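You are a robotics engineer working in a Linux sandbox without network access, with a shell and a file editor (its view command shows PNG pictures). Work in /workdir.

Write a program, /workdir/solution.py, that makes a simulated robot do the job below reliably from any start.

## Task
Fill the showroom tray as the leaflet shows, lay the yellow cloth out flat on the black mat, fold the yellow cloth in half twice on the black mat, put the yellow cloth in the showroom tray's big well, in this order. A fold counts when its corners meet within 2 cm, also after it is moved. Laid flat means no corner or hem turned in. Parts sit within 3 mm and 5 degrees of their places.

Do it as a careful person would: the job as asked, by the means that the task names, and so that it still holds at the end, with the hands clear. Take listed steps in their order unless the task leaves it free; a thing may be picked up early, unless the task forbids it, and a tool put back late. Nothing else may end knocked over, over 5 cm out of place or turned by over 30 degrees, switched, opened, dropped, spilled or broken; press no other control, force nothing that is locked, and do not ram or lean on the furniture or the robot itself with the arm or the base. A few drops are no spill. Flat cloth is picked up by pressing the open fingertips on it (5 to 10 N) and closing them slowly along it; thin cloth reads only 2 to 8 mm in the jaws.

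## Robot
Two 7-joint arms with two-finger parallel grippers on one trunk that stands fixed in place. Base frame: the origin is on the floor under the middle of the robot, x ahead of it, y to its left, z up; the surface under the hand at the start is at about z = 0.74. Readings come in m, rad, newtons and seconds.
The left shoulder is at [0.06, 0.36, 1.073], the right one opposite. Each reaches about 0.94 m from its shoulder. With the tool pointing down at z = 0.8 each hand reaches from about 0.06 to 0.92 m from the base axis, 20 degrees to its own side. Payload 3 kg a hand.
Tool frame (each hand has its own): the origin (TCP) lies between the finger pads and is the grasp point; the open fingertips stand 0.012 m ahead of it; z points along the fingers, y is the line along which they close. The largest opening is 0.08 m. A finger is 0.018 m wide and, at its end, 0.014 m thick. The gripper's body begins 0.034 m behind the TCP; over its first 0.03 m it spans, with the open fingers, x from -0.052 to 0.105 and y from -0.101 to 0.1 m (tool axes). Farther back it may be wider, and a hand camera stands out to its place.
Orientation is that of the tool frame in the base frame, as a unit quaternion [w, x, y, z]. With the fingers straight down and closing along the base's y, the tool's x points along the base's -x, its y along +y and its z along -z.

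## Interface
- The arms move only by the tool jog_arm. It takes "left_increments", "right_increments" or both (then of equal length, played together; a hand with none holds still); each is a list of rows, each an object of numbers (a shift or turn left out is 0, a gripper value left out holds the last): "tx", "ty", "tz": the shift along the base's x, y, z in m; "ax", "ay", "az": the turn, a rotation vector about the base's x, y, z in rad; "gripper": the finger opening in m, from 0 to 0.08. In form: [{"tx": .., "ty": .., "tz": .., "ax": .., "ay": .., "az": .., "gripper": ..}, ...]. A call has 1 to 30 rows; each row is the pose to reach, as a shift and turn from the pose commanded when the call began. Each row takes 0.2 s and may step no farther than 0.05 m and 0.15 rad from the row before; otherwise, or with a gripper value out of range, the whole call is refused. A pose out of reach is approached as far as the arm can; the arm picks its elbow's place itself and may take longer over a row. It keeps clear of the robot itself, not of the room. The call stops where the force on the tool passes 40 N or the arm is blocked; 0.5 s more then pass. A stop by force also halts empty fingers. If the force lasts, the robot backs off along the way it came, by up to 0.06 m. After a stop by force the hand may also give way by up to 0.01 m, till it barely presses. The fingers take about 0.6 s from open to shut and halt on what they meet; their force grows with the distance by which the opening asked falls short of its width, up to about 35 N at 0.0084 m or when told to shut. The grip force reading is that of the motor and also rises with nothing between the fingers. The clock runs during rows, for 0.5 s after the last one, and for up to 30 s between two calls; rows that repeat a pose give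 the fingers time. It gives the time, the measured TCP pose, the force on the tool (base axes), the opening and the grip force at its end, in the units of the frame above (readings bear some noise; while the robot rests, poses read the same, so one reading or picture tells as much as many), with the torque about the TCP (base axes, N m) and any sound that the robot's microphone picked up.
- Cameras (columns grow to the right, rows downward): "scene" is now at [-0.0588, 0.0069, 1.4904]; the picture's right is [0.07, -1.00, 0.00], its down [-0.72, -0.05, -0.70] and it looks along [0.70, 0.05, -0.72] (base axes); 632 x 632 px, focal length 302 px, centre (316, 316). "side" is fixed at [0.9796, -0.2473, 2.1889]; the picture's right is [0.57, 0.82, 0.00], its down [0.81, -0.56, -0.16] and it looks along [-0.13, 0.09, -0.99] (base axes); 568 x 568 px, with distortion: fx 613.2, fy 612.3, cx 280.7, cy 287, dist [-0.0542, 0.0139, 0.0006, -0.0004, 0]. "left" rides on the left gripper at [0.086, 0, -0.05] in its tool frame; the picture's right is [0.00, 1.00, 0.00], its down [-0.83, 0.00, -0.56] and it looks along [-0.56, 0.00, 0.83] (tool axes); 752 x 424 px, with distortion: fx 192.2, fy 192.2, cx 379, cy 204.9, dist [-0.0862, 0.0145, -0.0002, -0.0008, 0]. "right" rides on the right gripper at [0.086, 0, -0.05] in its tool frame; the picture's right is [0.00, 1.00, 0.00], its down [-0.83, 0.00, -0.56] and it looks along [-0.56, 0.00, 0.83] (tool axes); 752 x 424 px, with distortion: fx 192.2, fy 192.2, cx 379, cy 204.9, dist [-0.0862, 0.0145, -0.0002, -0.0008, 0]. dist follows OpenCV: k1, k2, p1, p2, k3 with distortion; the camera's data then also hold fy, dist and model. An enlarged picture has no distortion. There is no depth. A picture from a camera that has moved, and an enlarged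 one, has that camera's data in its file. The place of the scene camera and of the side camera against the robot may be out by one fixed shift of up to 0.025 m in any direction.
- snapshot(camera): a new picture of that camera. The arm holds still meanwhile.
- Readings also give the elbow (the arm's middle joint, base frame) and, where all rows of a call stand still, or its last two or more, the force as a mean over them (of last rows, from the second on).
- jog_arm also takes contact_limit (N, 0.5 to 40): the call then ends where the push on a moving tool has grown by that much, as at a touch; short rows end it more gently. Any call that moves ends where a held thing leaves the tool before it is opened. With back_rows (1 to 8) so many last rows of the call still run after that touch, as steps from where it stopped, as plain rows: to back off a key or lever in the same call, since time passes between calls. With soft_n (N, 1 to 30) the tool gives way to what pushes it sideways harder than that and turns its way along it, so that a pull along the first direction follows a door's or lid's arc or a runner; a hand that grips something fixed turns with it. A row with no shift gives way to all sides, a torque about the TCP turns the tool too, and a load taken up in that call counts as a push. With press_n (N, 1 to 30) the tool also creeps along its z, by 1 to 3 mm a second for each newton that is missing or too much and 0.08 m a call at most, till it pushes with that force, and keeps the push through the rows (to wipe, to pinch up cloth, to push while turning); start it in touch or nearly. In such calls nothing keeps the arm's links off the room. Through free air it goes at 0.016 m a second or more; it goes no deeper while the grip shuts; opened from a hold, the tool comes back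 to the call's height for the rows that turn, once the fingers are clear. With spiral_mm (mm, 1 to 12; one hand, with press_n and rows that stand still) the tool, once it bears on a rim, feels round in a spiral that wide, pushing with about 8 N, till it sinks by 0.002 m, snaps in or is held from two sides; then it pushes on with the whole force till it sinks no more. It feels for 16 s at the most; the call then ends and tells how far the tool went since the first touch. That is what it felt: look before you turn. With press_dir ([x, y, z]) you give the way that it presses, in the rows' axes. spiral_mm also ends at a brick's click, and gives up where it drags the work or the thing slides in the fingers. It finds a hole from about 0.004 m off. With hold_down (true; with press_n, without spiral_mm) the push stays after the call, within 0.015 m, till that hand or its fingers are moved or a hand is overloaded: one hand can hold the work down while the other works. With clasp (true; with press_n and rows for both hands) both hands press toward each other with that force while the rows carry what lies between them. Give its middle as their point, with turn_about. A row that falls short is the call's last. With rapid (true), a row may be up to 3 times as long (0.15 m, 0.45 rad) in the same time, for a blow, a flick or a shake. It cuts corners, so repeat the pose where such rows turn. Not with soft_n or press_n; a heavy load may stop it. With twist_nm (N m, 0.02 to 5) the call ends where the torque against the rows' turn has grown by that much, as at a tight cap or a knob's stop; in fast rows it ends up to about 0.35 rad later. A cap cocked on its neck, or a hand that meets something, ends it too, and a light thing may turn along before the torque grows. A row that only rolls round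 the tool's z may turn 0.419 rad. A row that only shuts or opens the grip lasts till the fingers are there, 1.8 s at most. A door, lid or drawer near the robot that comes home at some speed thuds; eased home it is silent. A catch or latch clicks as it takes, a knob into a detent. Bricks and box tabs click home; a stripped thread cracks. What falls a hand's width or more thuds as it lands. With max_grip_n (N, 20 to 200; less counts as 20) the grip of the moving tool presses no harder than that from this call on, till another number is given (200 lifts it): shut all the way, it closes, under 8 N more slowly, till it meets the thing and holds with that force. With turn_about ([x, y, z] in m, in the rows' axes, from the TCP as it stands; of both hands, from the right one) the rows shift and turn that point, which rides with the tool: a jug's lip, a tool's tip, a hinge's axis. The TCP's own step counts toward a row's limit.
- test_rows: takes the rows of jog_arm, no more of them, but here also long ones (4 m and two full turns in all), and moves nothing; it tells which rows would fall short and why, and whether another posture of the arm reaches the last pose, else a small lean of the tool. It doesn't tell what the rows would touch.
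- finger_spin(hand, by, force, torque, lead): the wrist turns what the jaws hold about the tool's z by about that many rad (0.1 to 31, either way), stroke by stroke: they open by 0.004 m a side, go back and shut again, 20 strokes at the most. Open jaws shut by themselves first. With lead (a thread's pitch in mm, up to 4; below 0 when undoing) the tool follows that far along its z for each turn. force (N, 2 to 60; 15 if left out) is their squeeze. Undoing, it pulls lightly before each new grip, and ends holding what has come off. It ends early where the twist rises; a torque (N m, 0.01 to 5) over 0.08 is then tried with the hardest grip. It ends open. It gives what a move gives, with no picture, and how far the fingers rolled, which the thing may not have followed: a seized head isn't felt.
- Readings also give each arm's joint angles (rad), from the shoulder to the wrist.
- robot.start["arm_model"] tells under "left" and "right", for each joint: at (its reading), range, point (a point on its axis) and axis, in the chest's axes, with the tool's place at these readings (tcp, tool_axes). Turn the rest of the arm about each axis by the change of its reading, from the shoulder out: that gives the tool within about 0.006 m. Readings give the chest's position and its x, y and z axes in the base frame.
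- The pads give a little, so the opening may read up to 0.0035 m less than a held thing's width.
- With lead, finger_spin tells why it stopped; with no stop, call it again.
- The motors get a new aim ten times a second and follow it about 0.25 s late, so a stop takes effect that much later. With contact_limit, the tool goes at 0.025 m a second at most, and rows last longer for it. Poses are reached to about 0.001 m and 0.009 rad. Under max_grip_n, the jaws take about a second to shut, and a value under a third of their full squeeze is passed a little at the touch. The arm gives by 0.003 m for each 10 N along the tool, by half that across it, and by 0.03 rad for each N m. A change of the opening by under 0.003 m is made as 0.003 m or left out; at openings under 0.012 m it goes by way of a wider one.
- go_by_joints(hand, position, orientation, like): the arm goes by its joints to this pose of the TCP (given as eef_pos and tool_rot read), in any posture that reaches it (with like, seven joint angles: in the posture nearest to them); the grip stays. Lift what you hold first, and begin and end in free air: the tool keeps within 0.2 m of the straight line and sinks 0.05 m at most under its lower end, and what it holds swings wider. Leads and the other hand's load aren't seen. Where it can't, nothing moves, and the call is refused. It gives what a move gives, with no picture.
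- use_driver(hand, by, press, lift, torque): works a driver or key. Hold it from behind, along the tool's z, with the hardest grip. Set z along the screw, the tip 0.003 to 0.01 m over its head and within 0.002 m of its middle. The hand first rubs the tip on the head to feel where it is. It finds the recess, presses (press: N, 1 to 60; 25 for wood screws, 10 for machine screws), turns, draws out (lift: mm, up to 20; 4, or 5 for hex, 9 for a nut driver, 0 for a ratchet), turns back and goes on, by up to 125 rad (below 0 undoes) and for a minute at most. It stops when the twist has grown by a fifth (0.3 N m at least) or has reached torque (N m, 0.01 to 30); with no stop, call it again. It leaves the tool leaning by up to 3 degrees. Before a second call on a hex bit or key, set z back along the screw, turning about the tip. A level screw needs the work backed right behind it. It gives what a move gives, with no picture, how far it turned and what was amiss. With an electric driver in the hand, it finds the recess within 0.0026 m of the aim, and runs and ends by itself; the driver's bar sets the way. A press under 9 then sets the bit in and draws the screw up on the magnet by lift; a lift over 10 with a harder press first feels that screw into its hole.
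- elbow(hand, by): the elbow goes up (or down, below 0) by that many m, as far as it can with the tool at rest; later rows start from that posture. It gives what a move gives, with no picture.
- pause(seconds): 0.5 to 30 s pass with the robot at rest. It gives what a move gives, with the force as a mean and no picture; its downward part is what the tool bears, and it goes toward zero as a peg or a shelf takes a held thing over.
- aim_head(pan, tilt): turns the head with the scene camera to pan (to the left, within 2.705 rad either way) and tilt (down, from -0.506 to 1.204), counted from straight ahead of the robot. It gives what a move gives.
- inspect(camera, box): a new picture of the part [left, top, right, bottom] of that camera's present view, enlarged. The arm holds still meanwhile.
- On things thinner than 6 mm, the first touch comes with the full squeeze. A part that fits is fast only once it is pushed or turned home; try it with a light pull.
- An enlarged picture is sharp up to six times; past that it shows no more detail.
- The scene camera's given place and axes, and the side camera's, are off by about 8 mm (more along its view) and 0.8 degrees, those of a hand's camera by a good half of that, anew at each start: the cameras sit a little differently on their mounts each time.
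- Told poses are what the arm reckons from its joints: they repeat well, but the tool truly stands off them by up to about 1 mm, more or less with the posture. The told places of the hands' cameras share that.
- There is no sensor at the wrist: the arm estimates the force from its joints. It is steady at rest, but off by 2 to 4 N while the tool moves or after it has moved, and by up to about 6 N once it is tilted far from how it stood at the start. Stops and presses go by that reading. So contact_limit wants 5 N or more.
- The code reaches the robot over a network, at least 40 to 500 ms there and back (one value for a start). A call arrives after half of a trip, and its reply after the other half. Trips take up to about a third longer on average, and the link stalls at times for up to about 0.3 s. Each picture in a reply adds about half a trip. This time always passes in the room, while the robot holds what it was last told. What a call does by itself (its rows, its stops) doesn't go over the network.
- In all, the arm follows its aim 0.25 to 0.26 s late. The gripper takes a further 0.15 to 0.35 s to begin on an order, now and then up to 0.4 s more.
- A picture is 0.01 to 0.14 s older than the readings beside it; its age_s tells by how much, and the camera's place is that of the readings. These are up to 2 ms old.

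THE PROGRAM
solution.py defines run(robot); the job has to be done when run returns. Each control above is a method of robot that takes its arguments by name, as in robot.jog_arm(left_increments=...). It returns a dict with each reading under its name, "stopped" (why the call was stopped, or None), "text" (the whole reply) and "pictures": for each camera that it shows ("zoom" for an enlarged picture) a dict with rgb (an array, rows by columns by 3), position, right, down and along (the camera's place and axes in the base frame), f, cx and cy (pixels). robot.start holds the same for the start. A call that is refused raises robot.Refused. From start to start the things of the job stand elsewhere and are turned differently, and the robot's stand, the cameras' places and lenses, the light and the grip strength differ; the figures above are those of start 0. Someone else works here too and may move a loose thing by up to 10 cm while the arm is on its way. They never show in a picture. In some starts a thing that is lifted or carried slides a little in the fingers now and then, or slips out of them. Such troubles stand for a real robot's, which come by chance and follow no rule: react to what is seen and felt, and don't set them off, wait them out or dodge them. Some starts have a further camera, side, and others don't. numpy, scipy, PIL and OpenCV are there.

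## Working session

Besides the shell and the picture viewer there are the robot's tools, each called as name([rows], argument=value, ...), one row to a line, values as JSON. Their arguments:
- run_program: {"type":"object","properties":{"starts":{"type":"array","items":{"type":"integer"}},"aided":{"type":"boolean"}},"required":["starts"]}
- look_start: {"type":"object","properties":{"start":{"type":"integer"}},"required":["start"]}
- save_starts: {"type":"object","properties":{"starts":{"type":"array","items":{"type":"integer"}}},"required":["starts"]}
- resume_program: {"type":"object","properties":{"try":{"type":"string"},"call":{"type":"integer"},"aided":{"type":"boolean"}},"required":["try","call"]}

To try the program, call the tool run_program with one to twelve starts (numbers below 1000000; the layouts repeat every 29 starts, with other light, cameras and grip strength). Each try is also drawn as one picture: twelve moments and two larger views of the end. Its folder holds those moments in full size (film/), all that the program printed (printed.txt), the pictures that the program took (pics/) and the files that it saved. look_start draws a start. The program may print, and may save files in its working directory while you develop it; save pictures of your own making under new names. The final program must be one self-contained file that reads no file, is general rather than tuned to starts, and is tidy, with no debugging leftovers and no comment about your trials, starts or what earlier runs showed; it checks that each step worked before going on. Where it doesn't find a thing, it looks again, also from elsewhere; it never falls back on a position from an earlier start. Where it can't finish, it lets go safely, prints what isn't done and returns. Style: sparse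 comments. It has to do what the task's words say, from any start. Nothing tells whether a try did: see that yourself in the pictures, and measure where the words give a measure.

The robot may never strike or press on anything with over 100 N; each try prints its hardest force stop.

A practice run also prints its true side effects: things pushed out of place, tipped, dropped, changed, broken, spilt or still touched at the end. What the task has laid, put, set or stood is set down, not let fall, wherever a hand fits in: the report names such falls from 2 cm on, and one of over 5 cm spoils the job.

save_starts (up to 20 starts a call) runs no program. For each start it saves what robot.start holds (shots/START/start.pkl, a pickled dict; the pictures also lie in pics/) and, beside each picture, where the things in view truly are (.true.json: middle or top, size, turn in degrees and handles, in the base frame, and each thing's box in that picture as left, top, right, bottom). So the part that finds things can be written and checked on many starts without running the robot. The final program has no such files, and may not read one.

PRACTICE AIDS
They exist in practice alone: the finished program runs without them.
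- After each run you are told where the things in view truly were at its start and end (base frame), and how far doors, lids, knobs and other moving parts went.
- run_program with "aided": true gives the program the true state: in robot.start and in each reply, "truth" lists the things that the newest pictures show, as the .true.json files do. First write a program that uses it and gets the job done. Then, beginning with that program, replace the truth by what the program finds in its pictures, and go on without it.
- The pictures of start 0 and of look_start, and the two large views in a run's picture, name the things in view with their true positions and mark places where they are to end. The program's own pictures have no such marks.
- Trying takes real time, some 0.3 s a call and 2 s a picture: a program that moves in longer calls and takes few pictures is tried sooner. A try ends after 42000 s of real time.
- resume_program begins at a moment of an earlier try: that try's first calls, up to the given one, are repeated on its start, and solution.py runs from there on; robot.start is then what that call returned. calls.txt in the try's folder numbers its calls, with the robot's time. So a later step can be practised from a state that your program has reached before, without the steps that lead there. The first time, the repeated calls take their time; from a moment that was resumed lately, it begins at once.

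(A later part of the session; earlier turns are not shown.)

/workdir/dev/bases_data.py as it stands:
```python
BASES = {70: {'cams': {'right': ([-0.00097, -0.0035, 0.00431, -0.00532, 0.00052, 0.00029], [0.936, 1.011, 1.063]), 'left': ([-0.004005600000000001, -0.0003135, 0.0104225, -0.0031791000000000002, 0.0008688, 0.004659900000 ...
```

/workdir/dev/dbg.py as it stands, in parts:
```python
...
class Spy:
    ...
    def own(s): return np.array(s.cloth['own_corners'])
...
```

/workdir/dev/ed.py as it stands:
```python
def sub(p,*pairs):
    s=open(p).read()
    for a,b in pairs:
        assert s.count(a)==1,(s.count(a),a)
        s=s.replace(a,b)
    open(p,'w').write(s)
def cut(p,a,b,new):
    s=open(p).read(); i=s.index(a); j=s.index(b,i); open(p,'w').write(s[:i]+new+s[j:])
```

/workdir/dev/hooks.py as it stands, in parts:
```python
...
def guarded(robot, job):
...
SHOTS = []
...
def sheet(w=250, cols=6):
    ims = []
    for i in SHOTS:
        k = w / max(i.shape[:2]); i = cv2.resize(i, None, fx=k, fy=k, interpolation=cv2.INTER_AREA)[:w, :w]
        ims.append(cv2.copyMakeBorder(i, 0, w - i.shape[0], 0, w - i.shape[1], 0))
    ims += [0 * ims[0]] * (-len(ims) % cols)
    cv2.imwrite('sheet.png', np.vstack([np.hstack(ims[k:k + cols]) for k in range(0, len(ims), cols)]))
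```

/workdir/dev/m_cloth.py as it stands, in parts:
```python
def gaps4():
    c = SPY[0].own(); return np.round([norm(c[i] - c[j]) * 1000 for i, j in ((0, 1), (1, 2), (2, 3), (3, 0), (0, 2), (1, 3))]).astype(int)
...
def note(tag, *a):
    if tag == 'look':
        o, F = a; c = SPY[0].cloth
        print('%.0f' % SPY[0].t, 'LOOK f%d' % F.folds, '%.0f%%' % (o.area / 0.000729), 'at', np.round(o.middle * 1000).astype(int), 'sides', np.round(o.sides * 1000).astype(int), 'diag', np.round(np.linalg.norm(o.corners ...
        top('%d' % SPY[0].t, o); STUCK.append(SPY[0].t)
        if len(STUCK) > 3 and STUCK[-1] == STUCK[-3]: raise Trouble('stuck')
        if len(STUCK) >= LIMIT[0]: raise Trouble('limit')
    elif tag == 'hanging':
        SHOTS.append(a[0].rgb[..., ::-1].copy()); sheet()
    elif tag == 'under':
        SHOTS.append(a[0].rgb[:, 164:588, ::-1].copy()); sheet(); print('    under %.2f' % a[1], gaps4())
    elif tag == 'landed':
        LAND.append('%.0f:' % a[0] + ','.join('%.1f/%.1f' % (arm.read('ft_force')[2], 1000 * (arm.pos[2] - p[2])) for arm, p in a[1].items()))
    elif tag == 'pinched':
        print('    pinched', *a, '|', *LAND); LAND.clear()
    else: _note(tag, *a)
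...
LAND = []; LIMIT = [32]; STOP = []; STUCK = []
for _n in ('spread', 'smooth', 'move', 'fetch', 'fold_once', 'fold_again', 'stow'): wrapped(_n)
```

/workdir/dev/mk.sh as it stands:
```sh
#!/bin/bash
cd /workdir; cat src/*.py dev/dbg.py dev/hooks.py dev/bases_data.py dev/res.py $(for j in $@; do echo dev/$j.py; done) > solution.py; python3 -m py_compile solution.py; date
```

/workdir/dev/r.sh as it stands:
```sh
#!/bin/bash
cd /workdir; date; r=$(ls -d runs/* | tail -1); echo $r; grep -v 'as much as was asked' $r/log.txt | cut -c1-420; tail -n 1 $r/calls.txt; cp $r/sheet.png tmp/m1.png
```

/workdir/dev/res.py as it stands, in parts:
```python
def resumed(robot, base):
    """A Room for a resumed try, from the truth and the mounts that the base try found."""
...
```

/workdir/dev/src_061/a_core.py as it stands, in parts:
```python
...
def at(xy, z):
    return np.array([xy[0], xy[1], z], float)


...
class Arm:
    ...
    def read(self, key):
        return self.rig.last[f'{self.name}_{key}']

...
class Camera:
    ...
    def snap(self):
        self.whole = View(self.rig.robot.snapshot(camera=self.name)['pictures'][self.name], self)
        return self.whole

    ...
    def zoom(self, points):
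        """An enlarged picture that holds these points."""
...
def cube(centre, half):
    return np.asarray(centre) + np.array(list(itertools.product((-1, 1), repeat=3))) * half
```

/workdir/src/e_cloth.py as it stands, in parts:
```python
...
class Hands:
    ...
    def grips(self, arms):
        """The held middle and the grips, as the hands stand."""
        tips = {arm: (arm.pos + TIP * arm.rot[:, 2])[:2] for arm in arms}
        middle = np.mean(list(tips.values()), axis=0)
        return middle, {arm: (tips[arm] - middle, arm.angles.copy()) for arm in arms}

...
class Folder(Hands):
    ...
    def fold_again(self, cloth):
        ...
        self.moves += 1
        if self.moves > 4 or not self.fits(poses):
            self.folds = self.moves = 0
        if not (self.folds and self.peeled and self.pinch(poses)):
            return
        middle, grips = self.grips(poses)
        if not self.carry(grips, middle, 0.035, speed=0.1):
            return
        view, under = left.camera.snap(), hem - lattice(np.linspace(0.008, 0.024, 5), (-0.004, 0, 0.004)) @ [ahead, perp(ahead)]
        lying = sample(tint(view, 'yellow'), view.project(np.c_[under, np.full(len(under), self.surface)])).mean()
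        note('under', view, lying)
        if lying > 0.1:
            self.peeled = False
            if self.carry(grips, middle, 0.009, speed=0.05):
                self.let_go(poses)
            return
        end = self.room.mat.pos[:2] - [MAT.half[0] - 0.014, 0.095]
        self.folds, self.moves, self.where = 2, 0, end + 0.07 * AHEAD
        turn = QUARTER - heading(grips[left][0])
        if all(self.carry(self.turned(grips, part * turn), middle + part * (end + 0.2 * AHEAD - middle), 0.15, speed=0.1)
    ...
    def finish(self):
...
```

```bash
cd /workdir && python3 - <<'EOF'
exec(open('dev/bases_data.py').read()); print(list(BASES))
EOF
sed -n 465,475p runs/049_start125/calls.txt; cat runs/050_start125/log.txt | cut -c1-200 | head -30
sed -i "s/'fold_again', 'stow')/'fold_again', 'tow', 'stow')/" dev/m_cloth.py
python3 - <<'EOF'
import sys; sys.path.insert(0,'dev')
from ed import *
sub('dev/m_cloth.py',("'gaps', gaps4(), 'top', c['top_z'])","'gaps', gaps4(), 'top', c['top_z'], *([np.round(SPY[0].own() * 1000).astype(int).tolist()] if F.folds else []))"))
EOF
cat > dev/u.py <<'EOF'

def trace(tag, F, cam=None):
    arm = F.rig.right
    v = cam.snap() if cam else F.rig.head.zoom(cube(at(F.grips([a for a in F.rig.arms if a.opening < 0.05] or [arm])[0], 0.81), [0.08, 0.12, 0.09]))
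    im = v.rgb[..., ::-1].copy()
    if cam: im = im[100:, 214:538].copy()
    cv2.putText(im, '%s %.0f' % (tag, SPY[0].t), (5, 30), 0, 1.0, (0, 0, 255), 2); SHOTS.append(im); sheet()
    print('%.0f' % SPY[0].t, '  ', tag, np.round(SPY[0].own() * 1000).astype(int).tolist(), 'max', gaps4().max(), [a.width for a in F.rig.arms])
_carry = Folder.carry
def _carry2(self, grips, *a, **k):
    r = _carry(self, grips, *a, **k); trace('c', self, self.rig.right.camera if len(grips) == 1 else None); return r
Folder.carry = _carry2
def job(robot):
    room = resumed(robot, 125); F = Folder(room); F.where = F.home - [0.07, 0]; F.folds = 1; LIMIT[0] = 7
    F.finish(); return 'done'
def run(robot): guarded(robot, job)
EOF
dev/mk.sh m_cloth u
```

```text
[70, 73, 65, 75, 68, 104, 102, 101, 105, 131, 125, 116, 123, 118, 119, 132, 141, 122]
465 916.1 s jog_arm
466 918.2 s jog_arm
467 920.3 s jog_arm
468 921.8 s jog_arm
469 924.9 s jog_arm
470 930.0 s jog_arm
471 930.2 s inspect
472 930.7 s inspect
473 931.1 s snapshot
474 931.5 s inspect
475 934.3 s jog_arm
931 LOOK f0 54% at [628 207] sides [135 280 136 275] diag [308 310] dent 2 bulge 8 | open 0.51 gaps [274   5 275   4 279 270] top 0.751
950 LOOK f0 53% at [627 207] sides [137 276 136 273] diag [303 310] dent 4 bulge 6 | open 0.51 gaps [266   9 275   1 275 266] top 0.757
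fits True
    pinched 0.0025 0.0018 | 6:5.3/0.5 6:6.3/-0.1,4.3/0.3
979    35 [[692, 321, 744], [694, 98, 744], [697, 92, 743], [697, 322, 743]] max 230
982    hang [[682, 232, 765], [681, 186, 768], [686, 188, 762], [687, 230, 762]] max 46
984    lay [[685, 335, 765], [685, 300, 767], [690, 301, 761], [687, 332, 761]] max 35
987    lay [[684, 309, 743], [681, 273, 743], [689, 283, 743], [687, 308, 743]] max 36
989    lay [[684, 303, 744], [680, 271, 743], [686, 282, 743], [687, 303, 743]] max 33
991    lay [[683, 263, 747], [688, 254, 743], [691, 263, 746], [687, 266, 746]] max 12
1004 LOOK f2 27% at [627 197] sides [137 137 140 124] diag [182 198] dent 1 bulge 8 | open 0.26 gaps [12 10  5  3  8 12] top 0.771
1004    packet [[684, 265, 747], [688, 254, 743], [691, 263, 745], [687, 266, 746]] max 12
stow pose [ 0.6316  0.136   0.7554 -3.0704  0.      0.    ] True
  width 0.0037
1020    held [[682, 275, 746], [685, 264, 743], [688, 274, 745], [683, 277, 745]] max 13
1022    up [[683, 264, 746], [686, 254, 743], [689, 263, 745], [684, 266, 745]] max 12
1030    stow [[775, -401, 792], [737, -384, 783], [740, -396, 785], [768, -399, 785]] max 43
1032    stow [[766, -400, 762], [730, -394, 751], [731, -404, 752], [757, -397, 761]] max 38
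1035    stow [[725, -401, 769], [722, -395, 763], [719, -405, 764], [726, -399, 770]] max 11
1037    stow [[699, -398, 752], [698, -393, 749], [696, -402, 750], [701, -397, 751]] max 9
1051 LOOK f2 27% at [ 635 -331] sides [134 142 129 138] diag [198 185] dent 0 bulge 6 | open 0.26 gaps [6 9 7 2 5 5] top 0.772
1051    end [[698, -398, 752], [697, -393, 749], [695, -402, 750], [700, -397, 751]] max 9
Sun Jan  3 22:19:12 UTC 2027
```

resume_program(try="049_start125", call=471, aided=true)

```text
start 125: the program ran to its end; ended at 1166 s after 117 calls; force stops 0; side effects: none; picture: runs/062_start125/film.png
truly, at the start (base frame, m): small cleaner bottle middle [0.73, -0.048, 0.78], turned -48.0 degrees; round watch charger middle [0.648, -0.053, 0.746], turned 93.0 degrees; green watch head middle [0.708, -0.19, 0.745], turned -86.0 degrees; green strap pack middle [0.847, -0.052, 0.772], turned -18.0 degrees; round watch charger middle [0.608, -0.191, 0.746], turned 22.0 degrees; purple watch head middle [0.811, -0.186, 0.745], turned 3.0 degrees; purple strap pack middle [0.695, 0.028, 0.772], turned -106.0 degrees; round watch charger middle [0.636, -0.11, 0.746], turned 170.0 degrees; orange watch head middle [0.758, -0.118, 0.745], turned -154.0 degrees; orange strap pack middle [0.759, -0.207, 0.772], turned -94.0 degrees; round watch charger middle [0.572, -0.1, 0.746], turned 0.0 degrees; red watch head middle [0.854, -0.114, 0.745], turned 129.0 degrees; red strap pack middle [0.594, 0.017, 0.772], turned -64.0 degrees; yellow cloth middle [0.724, 0.243, 0.76], its own corners [[0.724, 0.34, 0.743], [0.71, 0.249, 0.743], [0.711, 0.106, 0.743], [0.654, 0.266, 0.744]], 28% lying open; black mat top [0.73, 0.24, 0.742], turned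 -90.0 degrees; showroom tray's big well top [0.638, -0.335, 0.748], turned -90.0 degrees
truly, at the end (base frame, m): small cleaner bottle middle [0.848, -0.475, 0.788], turned -48.0 degrees; round watch charger middle [0.848, -0.425, 0.754], turned 3.0 degrees; green watch head middle [0.77, -0.282, 0.753], turned -90.0 degrees; green strap pack middle [0.574, -0.469, 0.78], turned -90.0 degrees; round watch charger middle [0.848, -0.275, 0.754], turned 22.0 degrees; purple watch head middle [0.77, -0.345, 0.753], turned -90.0 degrees; purple strap pack middle [0.618, -0.47, 0.78], turned -90.0 degrees; round watch charger middle [0.848, -0.375, 0.754], turned -85.0 degrees; orange watch head middle [0.77, -0.406, 0.753], turned -90.0 degrees; orange strap pack middle [0.662, -0.471, 0.78], turned -90.0 degrees; round watch charger middle [0.849, -0.324, 0.754], turned 30.0 degrees; red watch head middle [0.77, -0.467, 0.753], turned -91.0 degrees; red strap pack middle [0.706, -0.471, 0.78], turned -90.0 degrees; yellow cloth middle [0.631, 0.207, 0.744], its own corners [[0.692, 0.345, 0.743], [0.694, 0.071, 0.743], [0.693, 0.068, 0.743], [0.694, 0.344, 0.743]], 51% lying open; black mat top [0.73, 0.24, 0.742], turned -90.0 degrees; showroom tray's big well top [0.638, -0.335, 0.748], turned -90.0 degrees
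Trouble('limit')
```

```bash
cd /workdir && dev/r.sh
```

```text
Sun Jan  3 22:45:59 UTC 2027
runs/062_start125
931 LOOK f1 54% at [628 207] sides [135 281 135 275] diag [308 310] dent 2 bulge 9 | open 0.51 gaps [274   5 275   4 279 270] top 0.751 [[693, 346, 744], [693, 72, 743], [692, 67, 743], [693, 342, 743]]
931  > fold_again
950 LOOK f1 54% at [627 207] sides [136 277 137 273] diag [304 310] dent 4 bulge 7 | open 0.51 gaps [268   8 275   1 276 267] top 0.755 [[693, 343, 744], [693, 75, 744], [692, 67, 743], [693, 342, 743]]
950   receded 2.6
    pinched 0.0035 0.0032 | 6:6.4/0.3 7:7.1/-0.0,6.7/0.6
973    c [[693, 318, 744], [702, 103, 744], [702, 98, 743], [695, 318, 743]] max 220 [0.003, 0.0032]
    under 0.12 [215   5 220   2 220 215]
976    c [[692, 320, 743], [703, 102, 744], [707, 102, 743], [695, 318, 743]] max 219 [0.0032, 0.0032]
994 LOOK f1 45% at [630 204] sides [136 210 137 243] diag [264 264] dent 7 bulge 12 | open 0.42 gaps [210   5 208   2 209 209] top 0.774 [[700, 311, 744], [702, 101, 744], [707, 102, 743], [702, 310, 743]]
994  > spread
994   pair 3.87 [0.5881 0.3056] [0.5936 0.1014] -1.0 [ 0. -0.]
    pinched 0.002 0.002 | 6:6.5/0.5,5.1/0.9
1016    c [[600, 335, 774], [609, 76, 771], [650, 72, 743], [639, 336, 743]] max 269 [0.002, 0.002]
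1019    c [[692, 161, 953], [688, -91, 949], [681, -100, 894], [690, 160, 893]] max 268 [0.002, 0.002]
1022    c [[689, 165, 948], [687, -103, 946], [680, -104, 892], [687, 163, 891]] max 275 [0.002, 0.002]
1022   taut 0.24 0.156 0.57
1025    c [[569, 167, 869], [571, -105, 866], [564, -104, 809], [576, 164, 812]] max 278 [0.002, 0.002]
1029    c [[697, 166, 743], [699, -104, 741], [622, -106, 742], [623, 165, 743]] max 282 [0.002, 0.002]
1031    c [[720, 168, 743], [721, -107, 741], [660, -106, 742], [658, 166, 743]] max 280 [0.002, 0.002]
1046 LOOK f0 65% at [742  32] sides [167 281 169 272] diag [323 324] dent 3 bulge 5 | open 0.6 gaps [275  61 272  62 280 280] top 0.753
1046  > spread
1046   pair 4.35 [0.6836 0.1502] [ 0.686  -0.0891] -1.0 [-0. -0.]
    pinched 0.002 0.0025 | 8:8.4/0.1,3.3/-0.8 8:8.5/0.1,7.3/-1.3
1072    c [[720, 167, 743], [720, -106, 741], [681, -106, 848], [681, 166, 848]] max 295 [0.002, 0.0025]
1075    c [[693, 167, 809], [685, -104, 806], [675, -105, 1029], [679, 164, 1028]] max 350 [0.002, 0.0025]
1077    c [[687, 170, 808], [684, -100, 806], [678, -103, 1029], [679, 170, 1027]] max 351 [0.002, 0.0025]
1077   taut 0.241 0.24 0.89
1081    c [[769, 351, 765], [769, 79, 759], [764, 79, 978], [766, 342, 980]] max 346 [0.002, 0.0025]
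1086    c [[749, 351, 743], [752, 78, 743], [521, 78, 749], [522, 343, 750]] max 356 [0.002, 0.0025]
1088    c [[712, 350, 743], [714, 77, 743], [477, 79, 738], [479, 344, 737]] max 359 [0.002, 0.0025]
1103 LOOK f0 81% at [610 212] sides [207 275 205 269] diag [342 340] dent 0 bulge 8 | open 0.78 gaps [273 219 267 216 348 345] top 0.747
1103  > move [0.119 0.   ]
1120 LOOK f0 105% at [698 212] sides [273 272 271 269] diag [384 384] dent 1 bulge 6 | open 0.98 gaps [272 273 268 272 383 385] top 0.75
1120  > fold_once
    pinched 0.0025 0.0022 | 4:6.8/-0.2 8:8.1/-0.1,6.4/0.5
1144    c [[695, 350, 764], [700, 76, 763], [697, 75, 763], [695, 348, 762]] max 275 [0.0025, 0.0022]
1146    c [[753, 346, 767], [752, 72, 765], [750, 71, 762], [753, 343, 763]] max 275 [0.0025, 0.0022]
1149    c [[728, 345, 743], [731, 72, 743], [730, 69, 743], [730, 344, 743]] max 276 [0.0022, 0.0022]
1151    c [[692, 345, 743], [694, 71, 743], [693, 68, 743], [694, 344, 743]] max 277 [0.0025, 0.0022]
1166 LOOK f1 54% at [629 206] sides [136 278 137 273] diag [306 308] dent 4 bulge 8 | open 0.51 gaps [274   3 276   2 277 273] top 0.749 [[692, 345, 743], [694, 71, 743], [693, 68, 743], [694, 344, 743]]
Traceback (most recent call last):
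  File "solution.py", line 2326, in guarded
    end = job(robot)
  File "solution.py", line 2419, in job
    F.finish(); return 'done'
    ~~~~~~~~^^
  File "solution.py", line 2184, in finish
    cloth = self.look()
  File "solution.py", line 1905, in look
    note('look', cloth, self)
    ~~~~^^^^^^^^^^^^^^^^^^^^^
  File "solution.py", line 2386, in note
    if len(STUCK) >= LIMIT[0]: raise Trouble('limit')
                               ^^^^^^^^^^^^^^^^^^^^^^
<run_path>.Trouble: limit
588 1166.2 s inspect
```

View /workdir/tmp/m1.png

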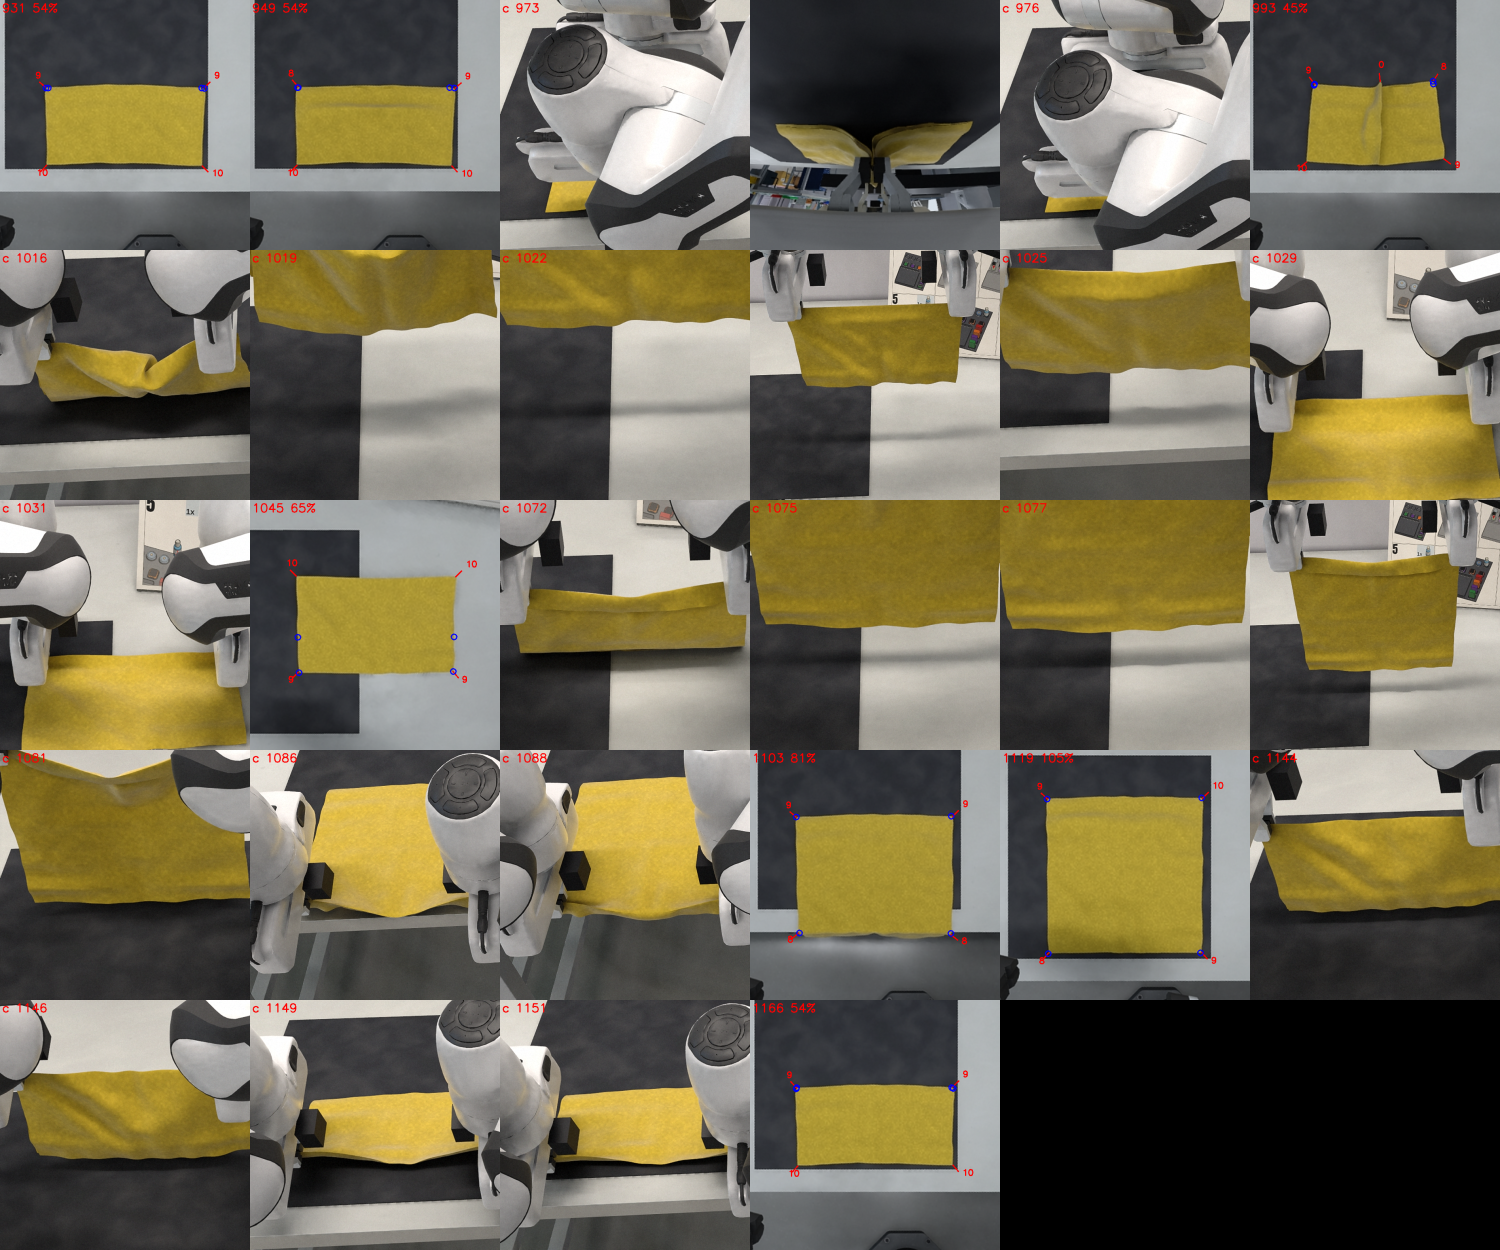

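```bash
cd /workdir && grep -h -B1 " under " runs/0[456]*/log.txt | cut -c1-150
```

```text
    pinched 0.0021 0.0021 | 6:7.1/-0.3 7:7.3/0.5,7.9/0.8
    under 0.77 [ 21 268  19 230 248 250]
--
    pinched 0.0018 0.0018 | 6:5.8/1.9 8:5.9/0.6,8.0/0.8
    under 0.24 [ 19 264  18 229 247 246]
--
    pinched 0.0017 0.0017 | 6:6.5/1.0 6:5.8/0.9,6.9/0.3
    under 0.91 [264  21 225  20 244 245]
--
    pinched 0.002 0.0017 | 6:6.0/1.2 6:5.2/0.6,6.1/0.3
    under 0.00 [232   7 216  10 226 222]
--
    pinched 0.0023 0.0016 | 6:6.2/0.8 8:6.6/0.1,4.3/0.2 8:7.4/0.1,6.8/0.1
    under 0.00 [206  15 223   9 221 208]
--
    pinched 0.0022 0.0016 | 8:6.6/0.7 6:7.1/-0.0,4.2/0.4
    under 0.00 [234   3 223   9 232 225]
--
    pinched 0.0025 0.0018 | 6:7.5/0.2 7:7.5/0.1,5.2/0.4
    under 0.00 [220   6 229   5 226 223]
--
    pinched 0.002 0.0017 | 7:3.6/0.8 7:6.5/0.7 10:8.5/0.2,9.9/0.8
    under 0.00 [232   5 220   7 227 225]
--
    pinched 0.0046 0.0019 | 6:6.3/1.2 6:6.1/0.9,6.9/-0.1
    under 0.00 [230   1 226   5 230 226]
--
    pinched 0.0022 0.0019 | 6:6.7/1.2 6:7.0/0.8,6.7/-0.2
    under 0.00 [  9 230  16 219 226 223]
--
    pinched 0.0022 0.0017 | 6:6.1/0.3 6:6.0/-0.4,6.6/0.5
    under 0.00 [226   4 230  14 229 228]
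--
    pinched 0.0022 0.0017 | 6:7.1/0.4 6:4.3/-0.3,5.9/0.4
    under 0.00 [224   5 228  14 227 225]
--
973    c [[693, 318, 744], [702, 103, 744], [702, 98, 743], [695, 318, 743]] max 220 [0.003, 0.0032]
    under 0.12 [215   5 220   2 220 215]
```

```bash
cd /workdir && python3 - <<'EOF'
import sys; sys.path.insert(0,'dev')
from ed import *
sub('src/e_cloth.py',("np.linspace(0.008, 0.024, 5), (-0.004, 0, 0.004)","np.linspace(0.007, 0.021, 5), (-0.003, 0, 0.003)"),("if lying > 0.1:","if lying > 0.15 and left.width < 0.0027:"))
sub('dev/u.py',("LIMIT[0] = 7","LIMIT[0] = 5"),("self.rig.right.camera if len(grips) == 1 else None","self.rig.right.camera if len(grips) == 1 else self.rig.left.camera"))
EOF
dev/mk.sh m_cloth u
```

```text
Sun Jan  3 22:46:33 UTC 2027
```

resume_program(try="049_start125", call=471, aided=true)

```text
start 125: the program ran to its end; ended at 1092 s after 82 calls; force stops 0; side effects: none; picture: runs/063_start125/film.png
truly, at the start (base frame, m): small cleaner bottle middle [0.73, -0.048, 0.78], turned -48.0 degrees; round watch charger middle [0.648, -0.053, 0.746], turned 93.0 degrees; green watch head middle [0.708, -0.19, 0.745], turned -86.0 degrees; green strap pack middle [0.847, -0.052, 0.772], turned -18.0 degrees; round watch charger middle [0.608, -0.191, 0.746], turned 22.0 degrees; purple watch head middle [0.811, -0.186, 0.745], turned 3.0 degrees; purple strap pack middle [0.695, 0.028, 0.772], turned -106.0 degrees; round watch charger middle [0.636, -0.11, 0.746], turned 170.0 degrees; orange watch head middle [0.758, -0.118, 0.745], turned -154.0 degrees; orange strap pack middle [0.759, -0.207, 0.772], turned -94.0 degrees; round watch charger middle [0.572, -0.1, 0.746], turned 0.0 degrees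; red watch head middle [0.854, -0.114, 0.745], turned 129.0 degrees; red strap pack middle [0.594, 0.017, 0.772], turned -64.0 degrees; yellow cloth middle [0.724, 0.243, 0.76], its own corners [[0.724, 0.34, 0.743], [0.71, 0.249, 0.743], [0.711, 0.106, 0.743], [0.654, 0.266, 0.744]], 28% lying open; black mat top [0.73, 0.24, 0.742], turned -90.0 degrees; showroom tray's big well top [0.638, -0.335, 0.748], turned -90.0 degrees
truly, at the end (base frame, m): small cleaner bottle middle [0.848, -0.475, 0.788], turned -48.0 degrees; round watch charger middle [0.848, -0.425, 0.754], turned 3.0 degrees; green watch head middle [0.77, -0.282, 0.753], turned -90.0 degrees; green strap pack middle [0.574, -0.469, 0.78], turned -90.0 degrees; round watch charger middle [0.848, -0.275, 0.754], turned 22.0 degrees; purple watch head middle [0.77, -0.345, 0.753], turned -90.0 degrees; purple strap pack middle [0.618, -0.47, 0.78], turned -90.0 degrees; round watch charger middle [0.848, -0.375, 0.754], turned -85.0 degrees; orange watch head middle [0.77, -0.406, 0.753], turned -90.0 degrees; orange strap pack middle [0.662, -0.471, 0.78], turned -90.0 degrees; round watch charger middle [0.849, -0.324, 0.754], turned 30.0 degrees; red watch head middle [0.77, -0.467, 0.753], turned -91.0 degrees; red strap pack middle [0.706, -0.471, 0.78], turned -90.0 degrees; yellow cloth middle [0.621, -0.331, 0.754], its own corners [[0.694, -0.394, 0.749], [0.663, -0.392, 0.749], [0.683, -0.398, 0.75], [0.688, -0.389, 0.749]], 24% lying open; black mat top [0.73, 0.24, 0.742], turned -90.0 degrees; showroom tray's big well top [0.638, -0.335, 0.748], turned -90.0 degrees
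Trouble('limit')
```

```bash
cd /workdir && dev/r.sh
```

```text
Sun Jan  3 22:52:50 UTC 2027
runs/063_start125
931 LOOK f1 54% at [628 207] sides [135 280 136 275] diag [308 310] dent 3 bulge 9 | open 0.51 gaps [274   5 275   4 279 270] top 0.751 [[693, 346, 744], [693, 72, 743], [692, 67, 743], [693, 342, 743]]
931  > fold_again
949 LOOK f1 54% at [627 207] sides [137 278 136 274] diag [305 310] dent 3 bulge 6 | open 0.51 gaps [268   8 275   1 276 267] top 0.754 [[694, 343, 743], [693, 75, 744], [692, 67, 743], [693, 342, 743]]
949   receded 1.7
    pinched 0.004 0.002 | 6:5.3/0.7 8:7.8/-0.0,6.3/0.6
973    c [[690, 317, 744], [694, 92, 744], [695, 86, 743], [694, 319, 743]] max 233 [0.004, 0.002]
    under 0.00 [225   6 233   5 231 227]
976    c [[683, 220, 768], [690, 185, 773], [691, 186, 765], [690, 218, 765]] max 36 [0.004, 0.002]
978    c [[713, 222, 767], [734, 201, 771], [736, 203, 764], [721, 223, 763]] max 30 [0.004, 0.002]
979    c [[724, 224, 769], [758, 212, 771], [757, 216, 763], [731, 228, 765]] max 36 [0.004, 0.002]
982    c [[750, 198, 768], [783, 207, 772], [780, 210, 764], [755, 207, 763]] max 34 [0.004, 0.002]
984    c [[707, 202, 743], [730, 210, 744], [728, 211, 743], [719, 205, 743]] max 24 [0.004, 0.002]
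986    c [[703, 203, 743], [710, 213, 745], [715, 212, 743], [713, 204, 743]] max 15 [0.004, 0.002]
988    c [[683, 203, 743], [685, 212, 745], [691, 211, 743], [690, 204, 744]] max 11 [0.0045, 0.002]
1004 LOOK f2 28% at [624 142] sides [137 136 138 137] diag [192 197] dent 0 bulge 9 | open 0.26 gaps [10  7  7  7 11 10] top 0.758 [[683, 203, 743], [685, 212, 746], [691, 211, 743], [690, 204, 744]]
1004  > tow
    pinched 0.002 | 7:6.7/1.0
1022    c [[613, 202, 743], [601, 208, 746], [620, 208, 744], [620, 202, 744]] max 20 [0.0795, 0.002]
1034 LOOK f2 27% at [551 142] sides [135 139 137 126] diag [188 192] dent 2 bulge 7 | open 0.26 gaps [13 18  5  7  9 19] top 0.76 [[613, 202, 743], [602, 208, 747], [620, 207, 744], [620, 202, 744]]
1034  > stow
1057   clamped 0.003
1058    c [[605, 204, 743], [581, 209, 747], [601, 210, 743], [602, 206, 743]] max 25 [0.0795, 0.003]
1062    c [[539, 204, 802], [578, 206, 825], [567, 210, 806], [551, 197, 803]] max 45 [0.0795, 0.003]
1069    c [[781, -392, 796], [741, -376, 815], [744, -379, 798], [768, -380, 797]] max 47 [0.0795, 0.003]
1070    c [[769, -394, 762], [728, -378, 780], [732, -381, 762], [759, -380, 761]] max 48 [0.0795, 0.003]
1074    c [[725, -396, 769], [696, -390, 749], [716, -395, 751], [721, -387, 749]] max 36 [0.0795, 0.003]
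1076    c [[696, -396, 749], [664, -392, 749], [683, -398, 750], [689, -389, 749]] max 32 [0.0795, 0.003]
1092 LOOK f2 25% at [ 628 -331] sides [139 135 100 138] diag [191 169] dent 1 bulge 18 | open 0.24 gaps [31 21 10  8 12 25] top 0.793 [[694, -394, 749], [663, -392, 749], [683, -398, 750], [688, -389, 749]]
Traceback (most recent call last):
  File "solution.py", line 2326, in guarded
    end = job(robot)
  File "solution.py", line 2419, in job
    F.finish(); return 'done'
    ~~~~~~~~^^
  File "solution.py", line 2184, in finish
    cloth = self.look()
  File "solution.py", line 1905, in look
    note('look', cloth, self)
    ~~~~^^^^^^^^^^^^^^^^^^^^^
  File "solution.py", line 2386, in note
    if len(STUCK) >= LIMIT[0]: raise Trouble('limit')
                               ^^^^^^^^^^^^^^^^^^^^^^
<run_path>.Trouble: limit
553 1091.8 s inspect
```

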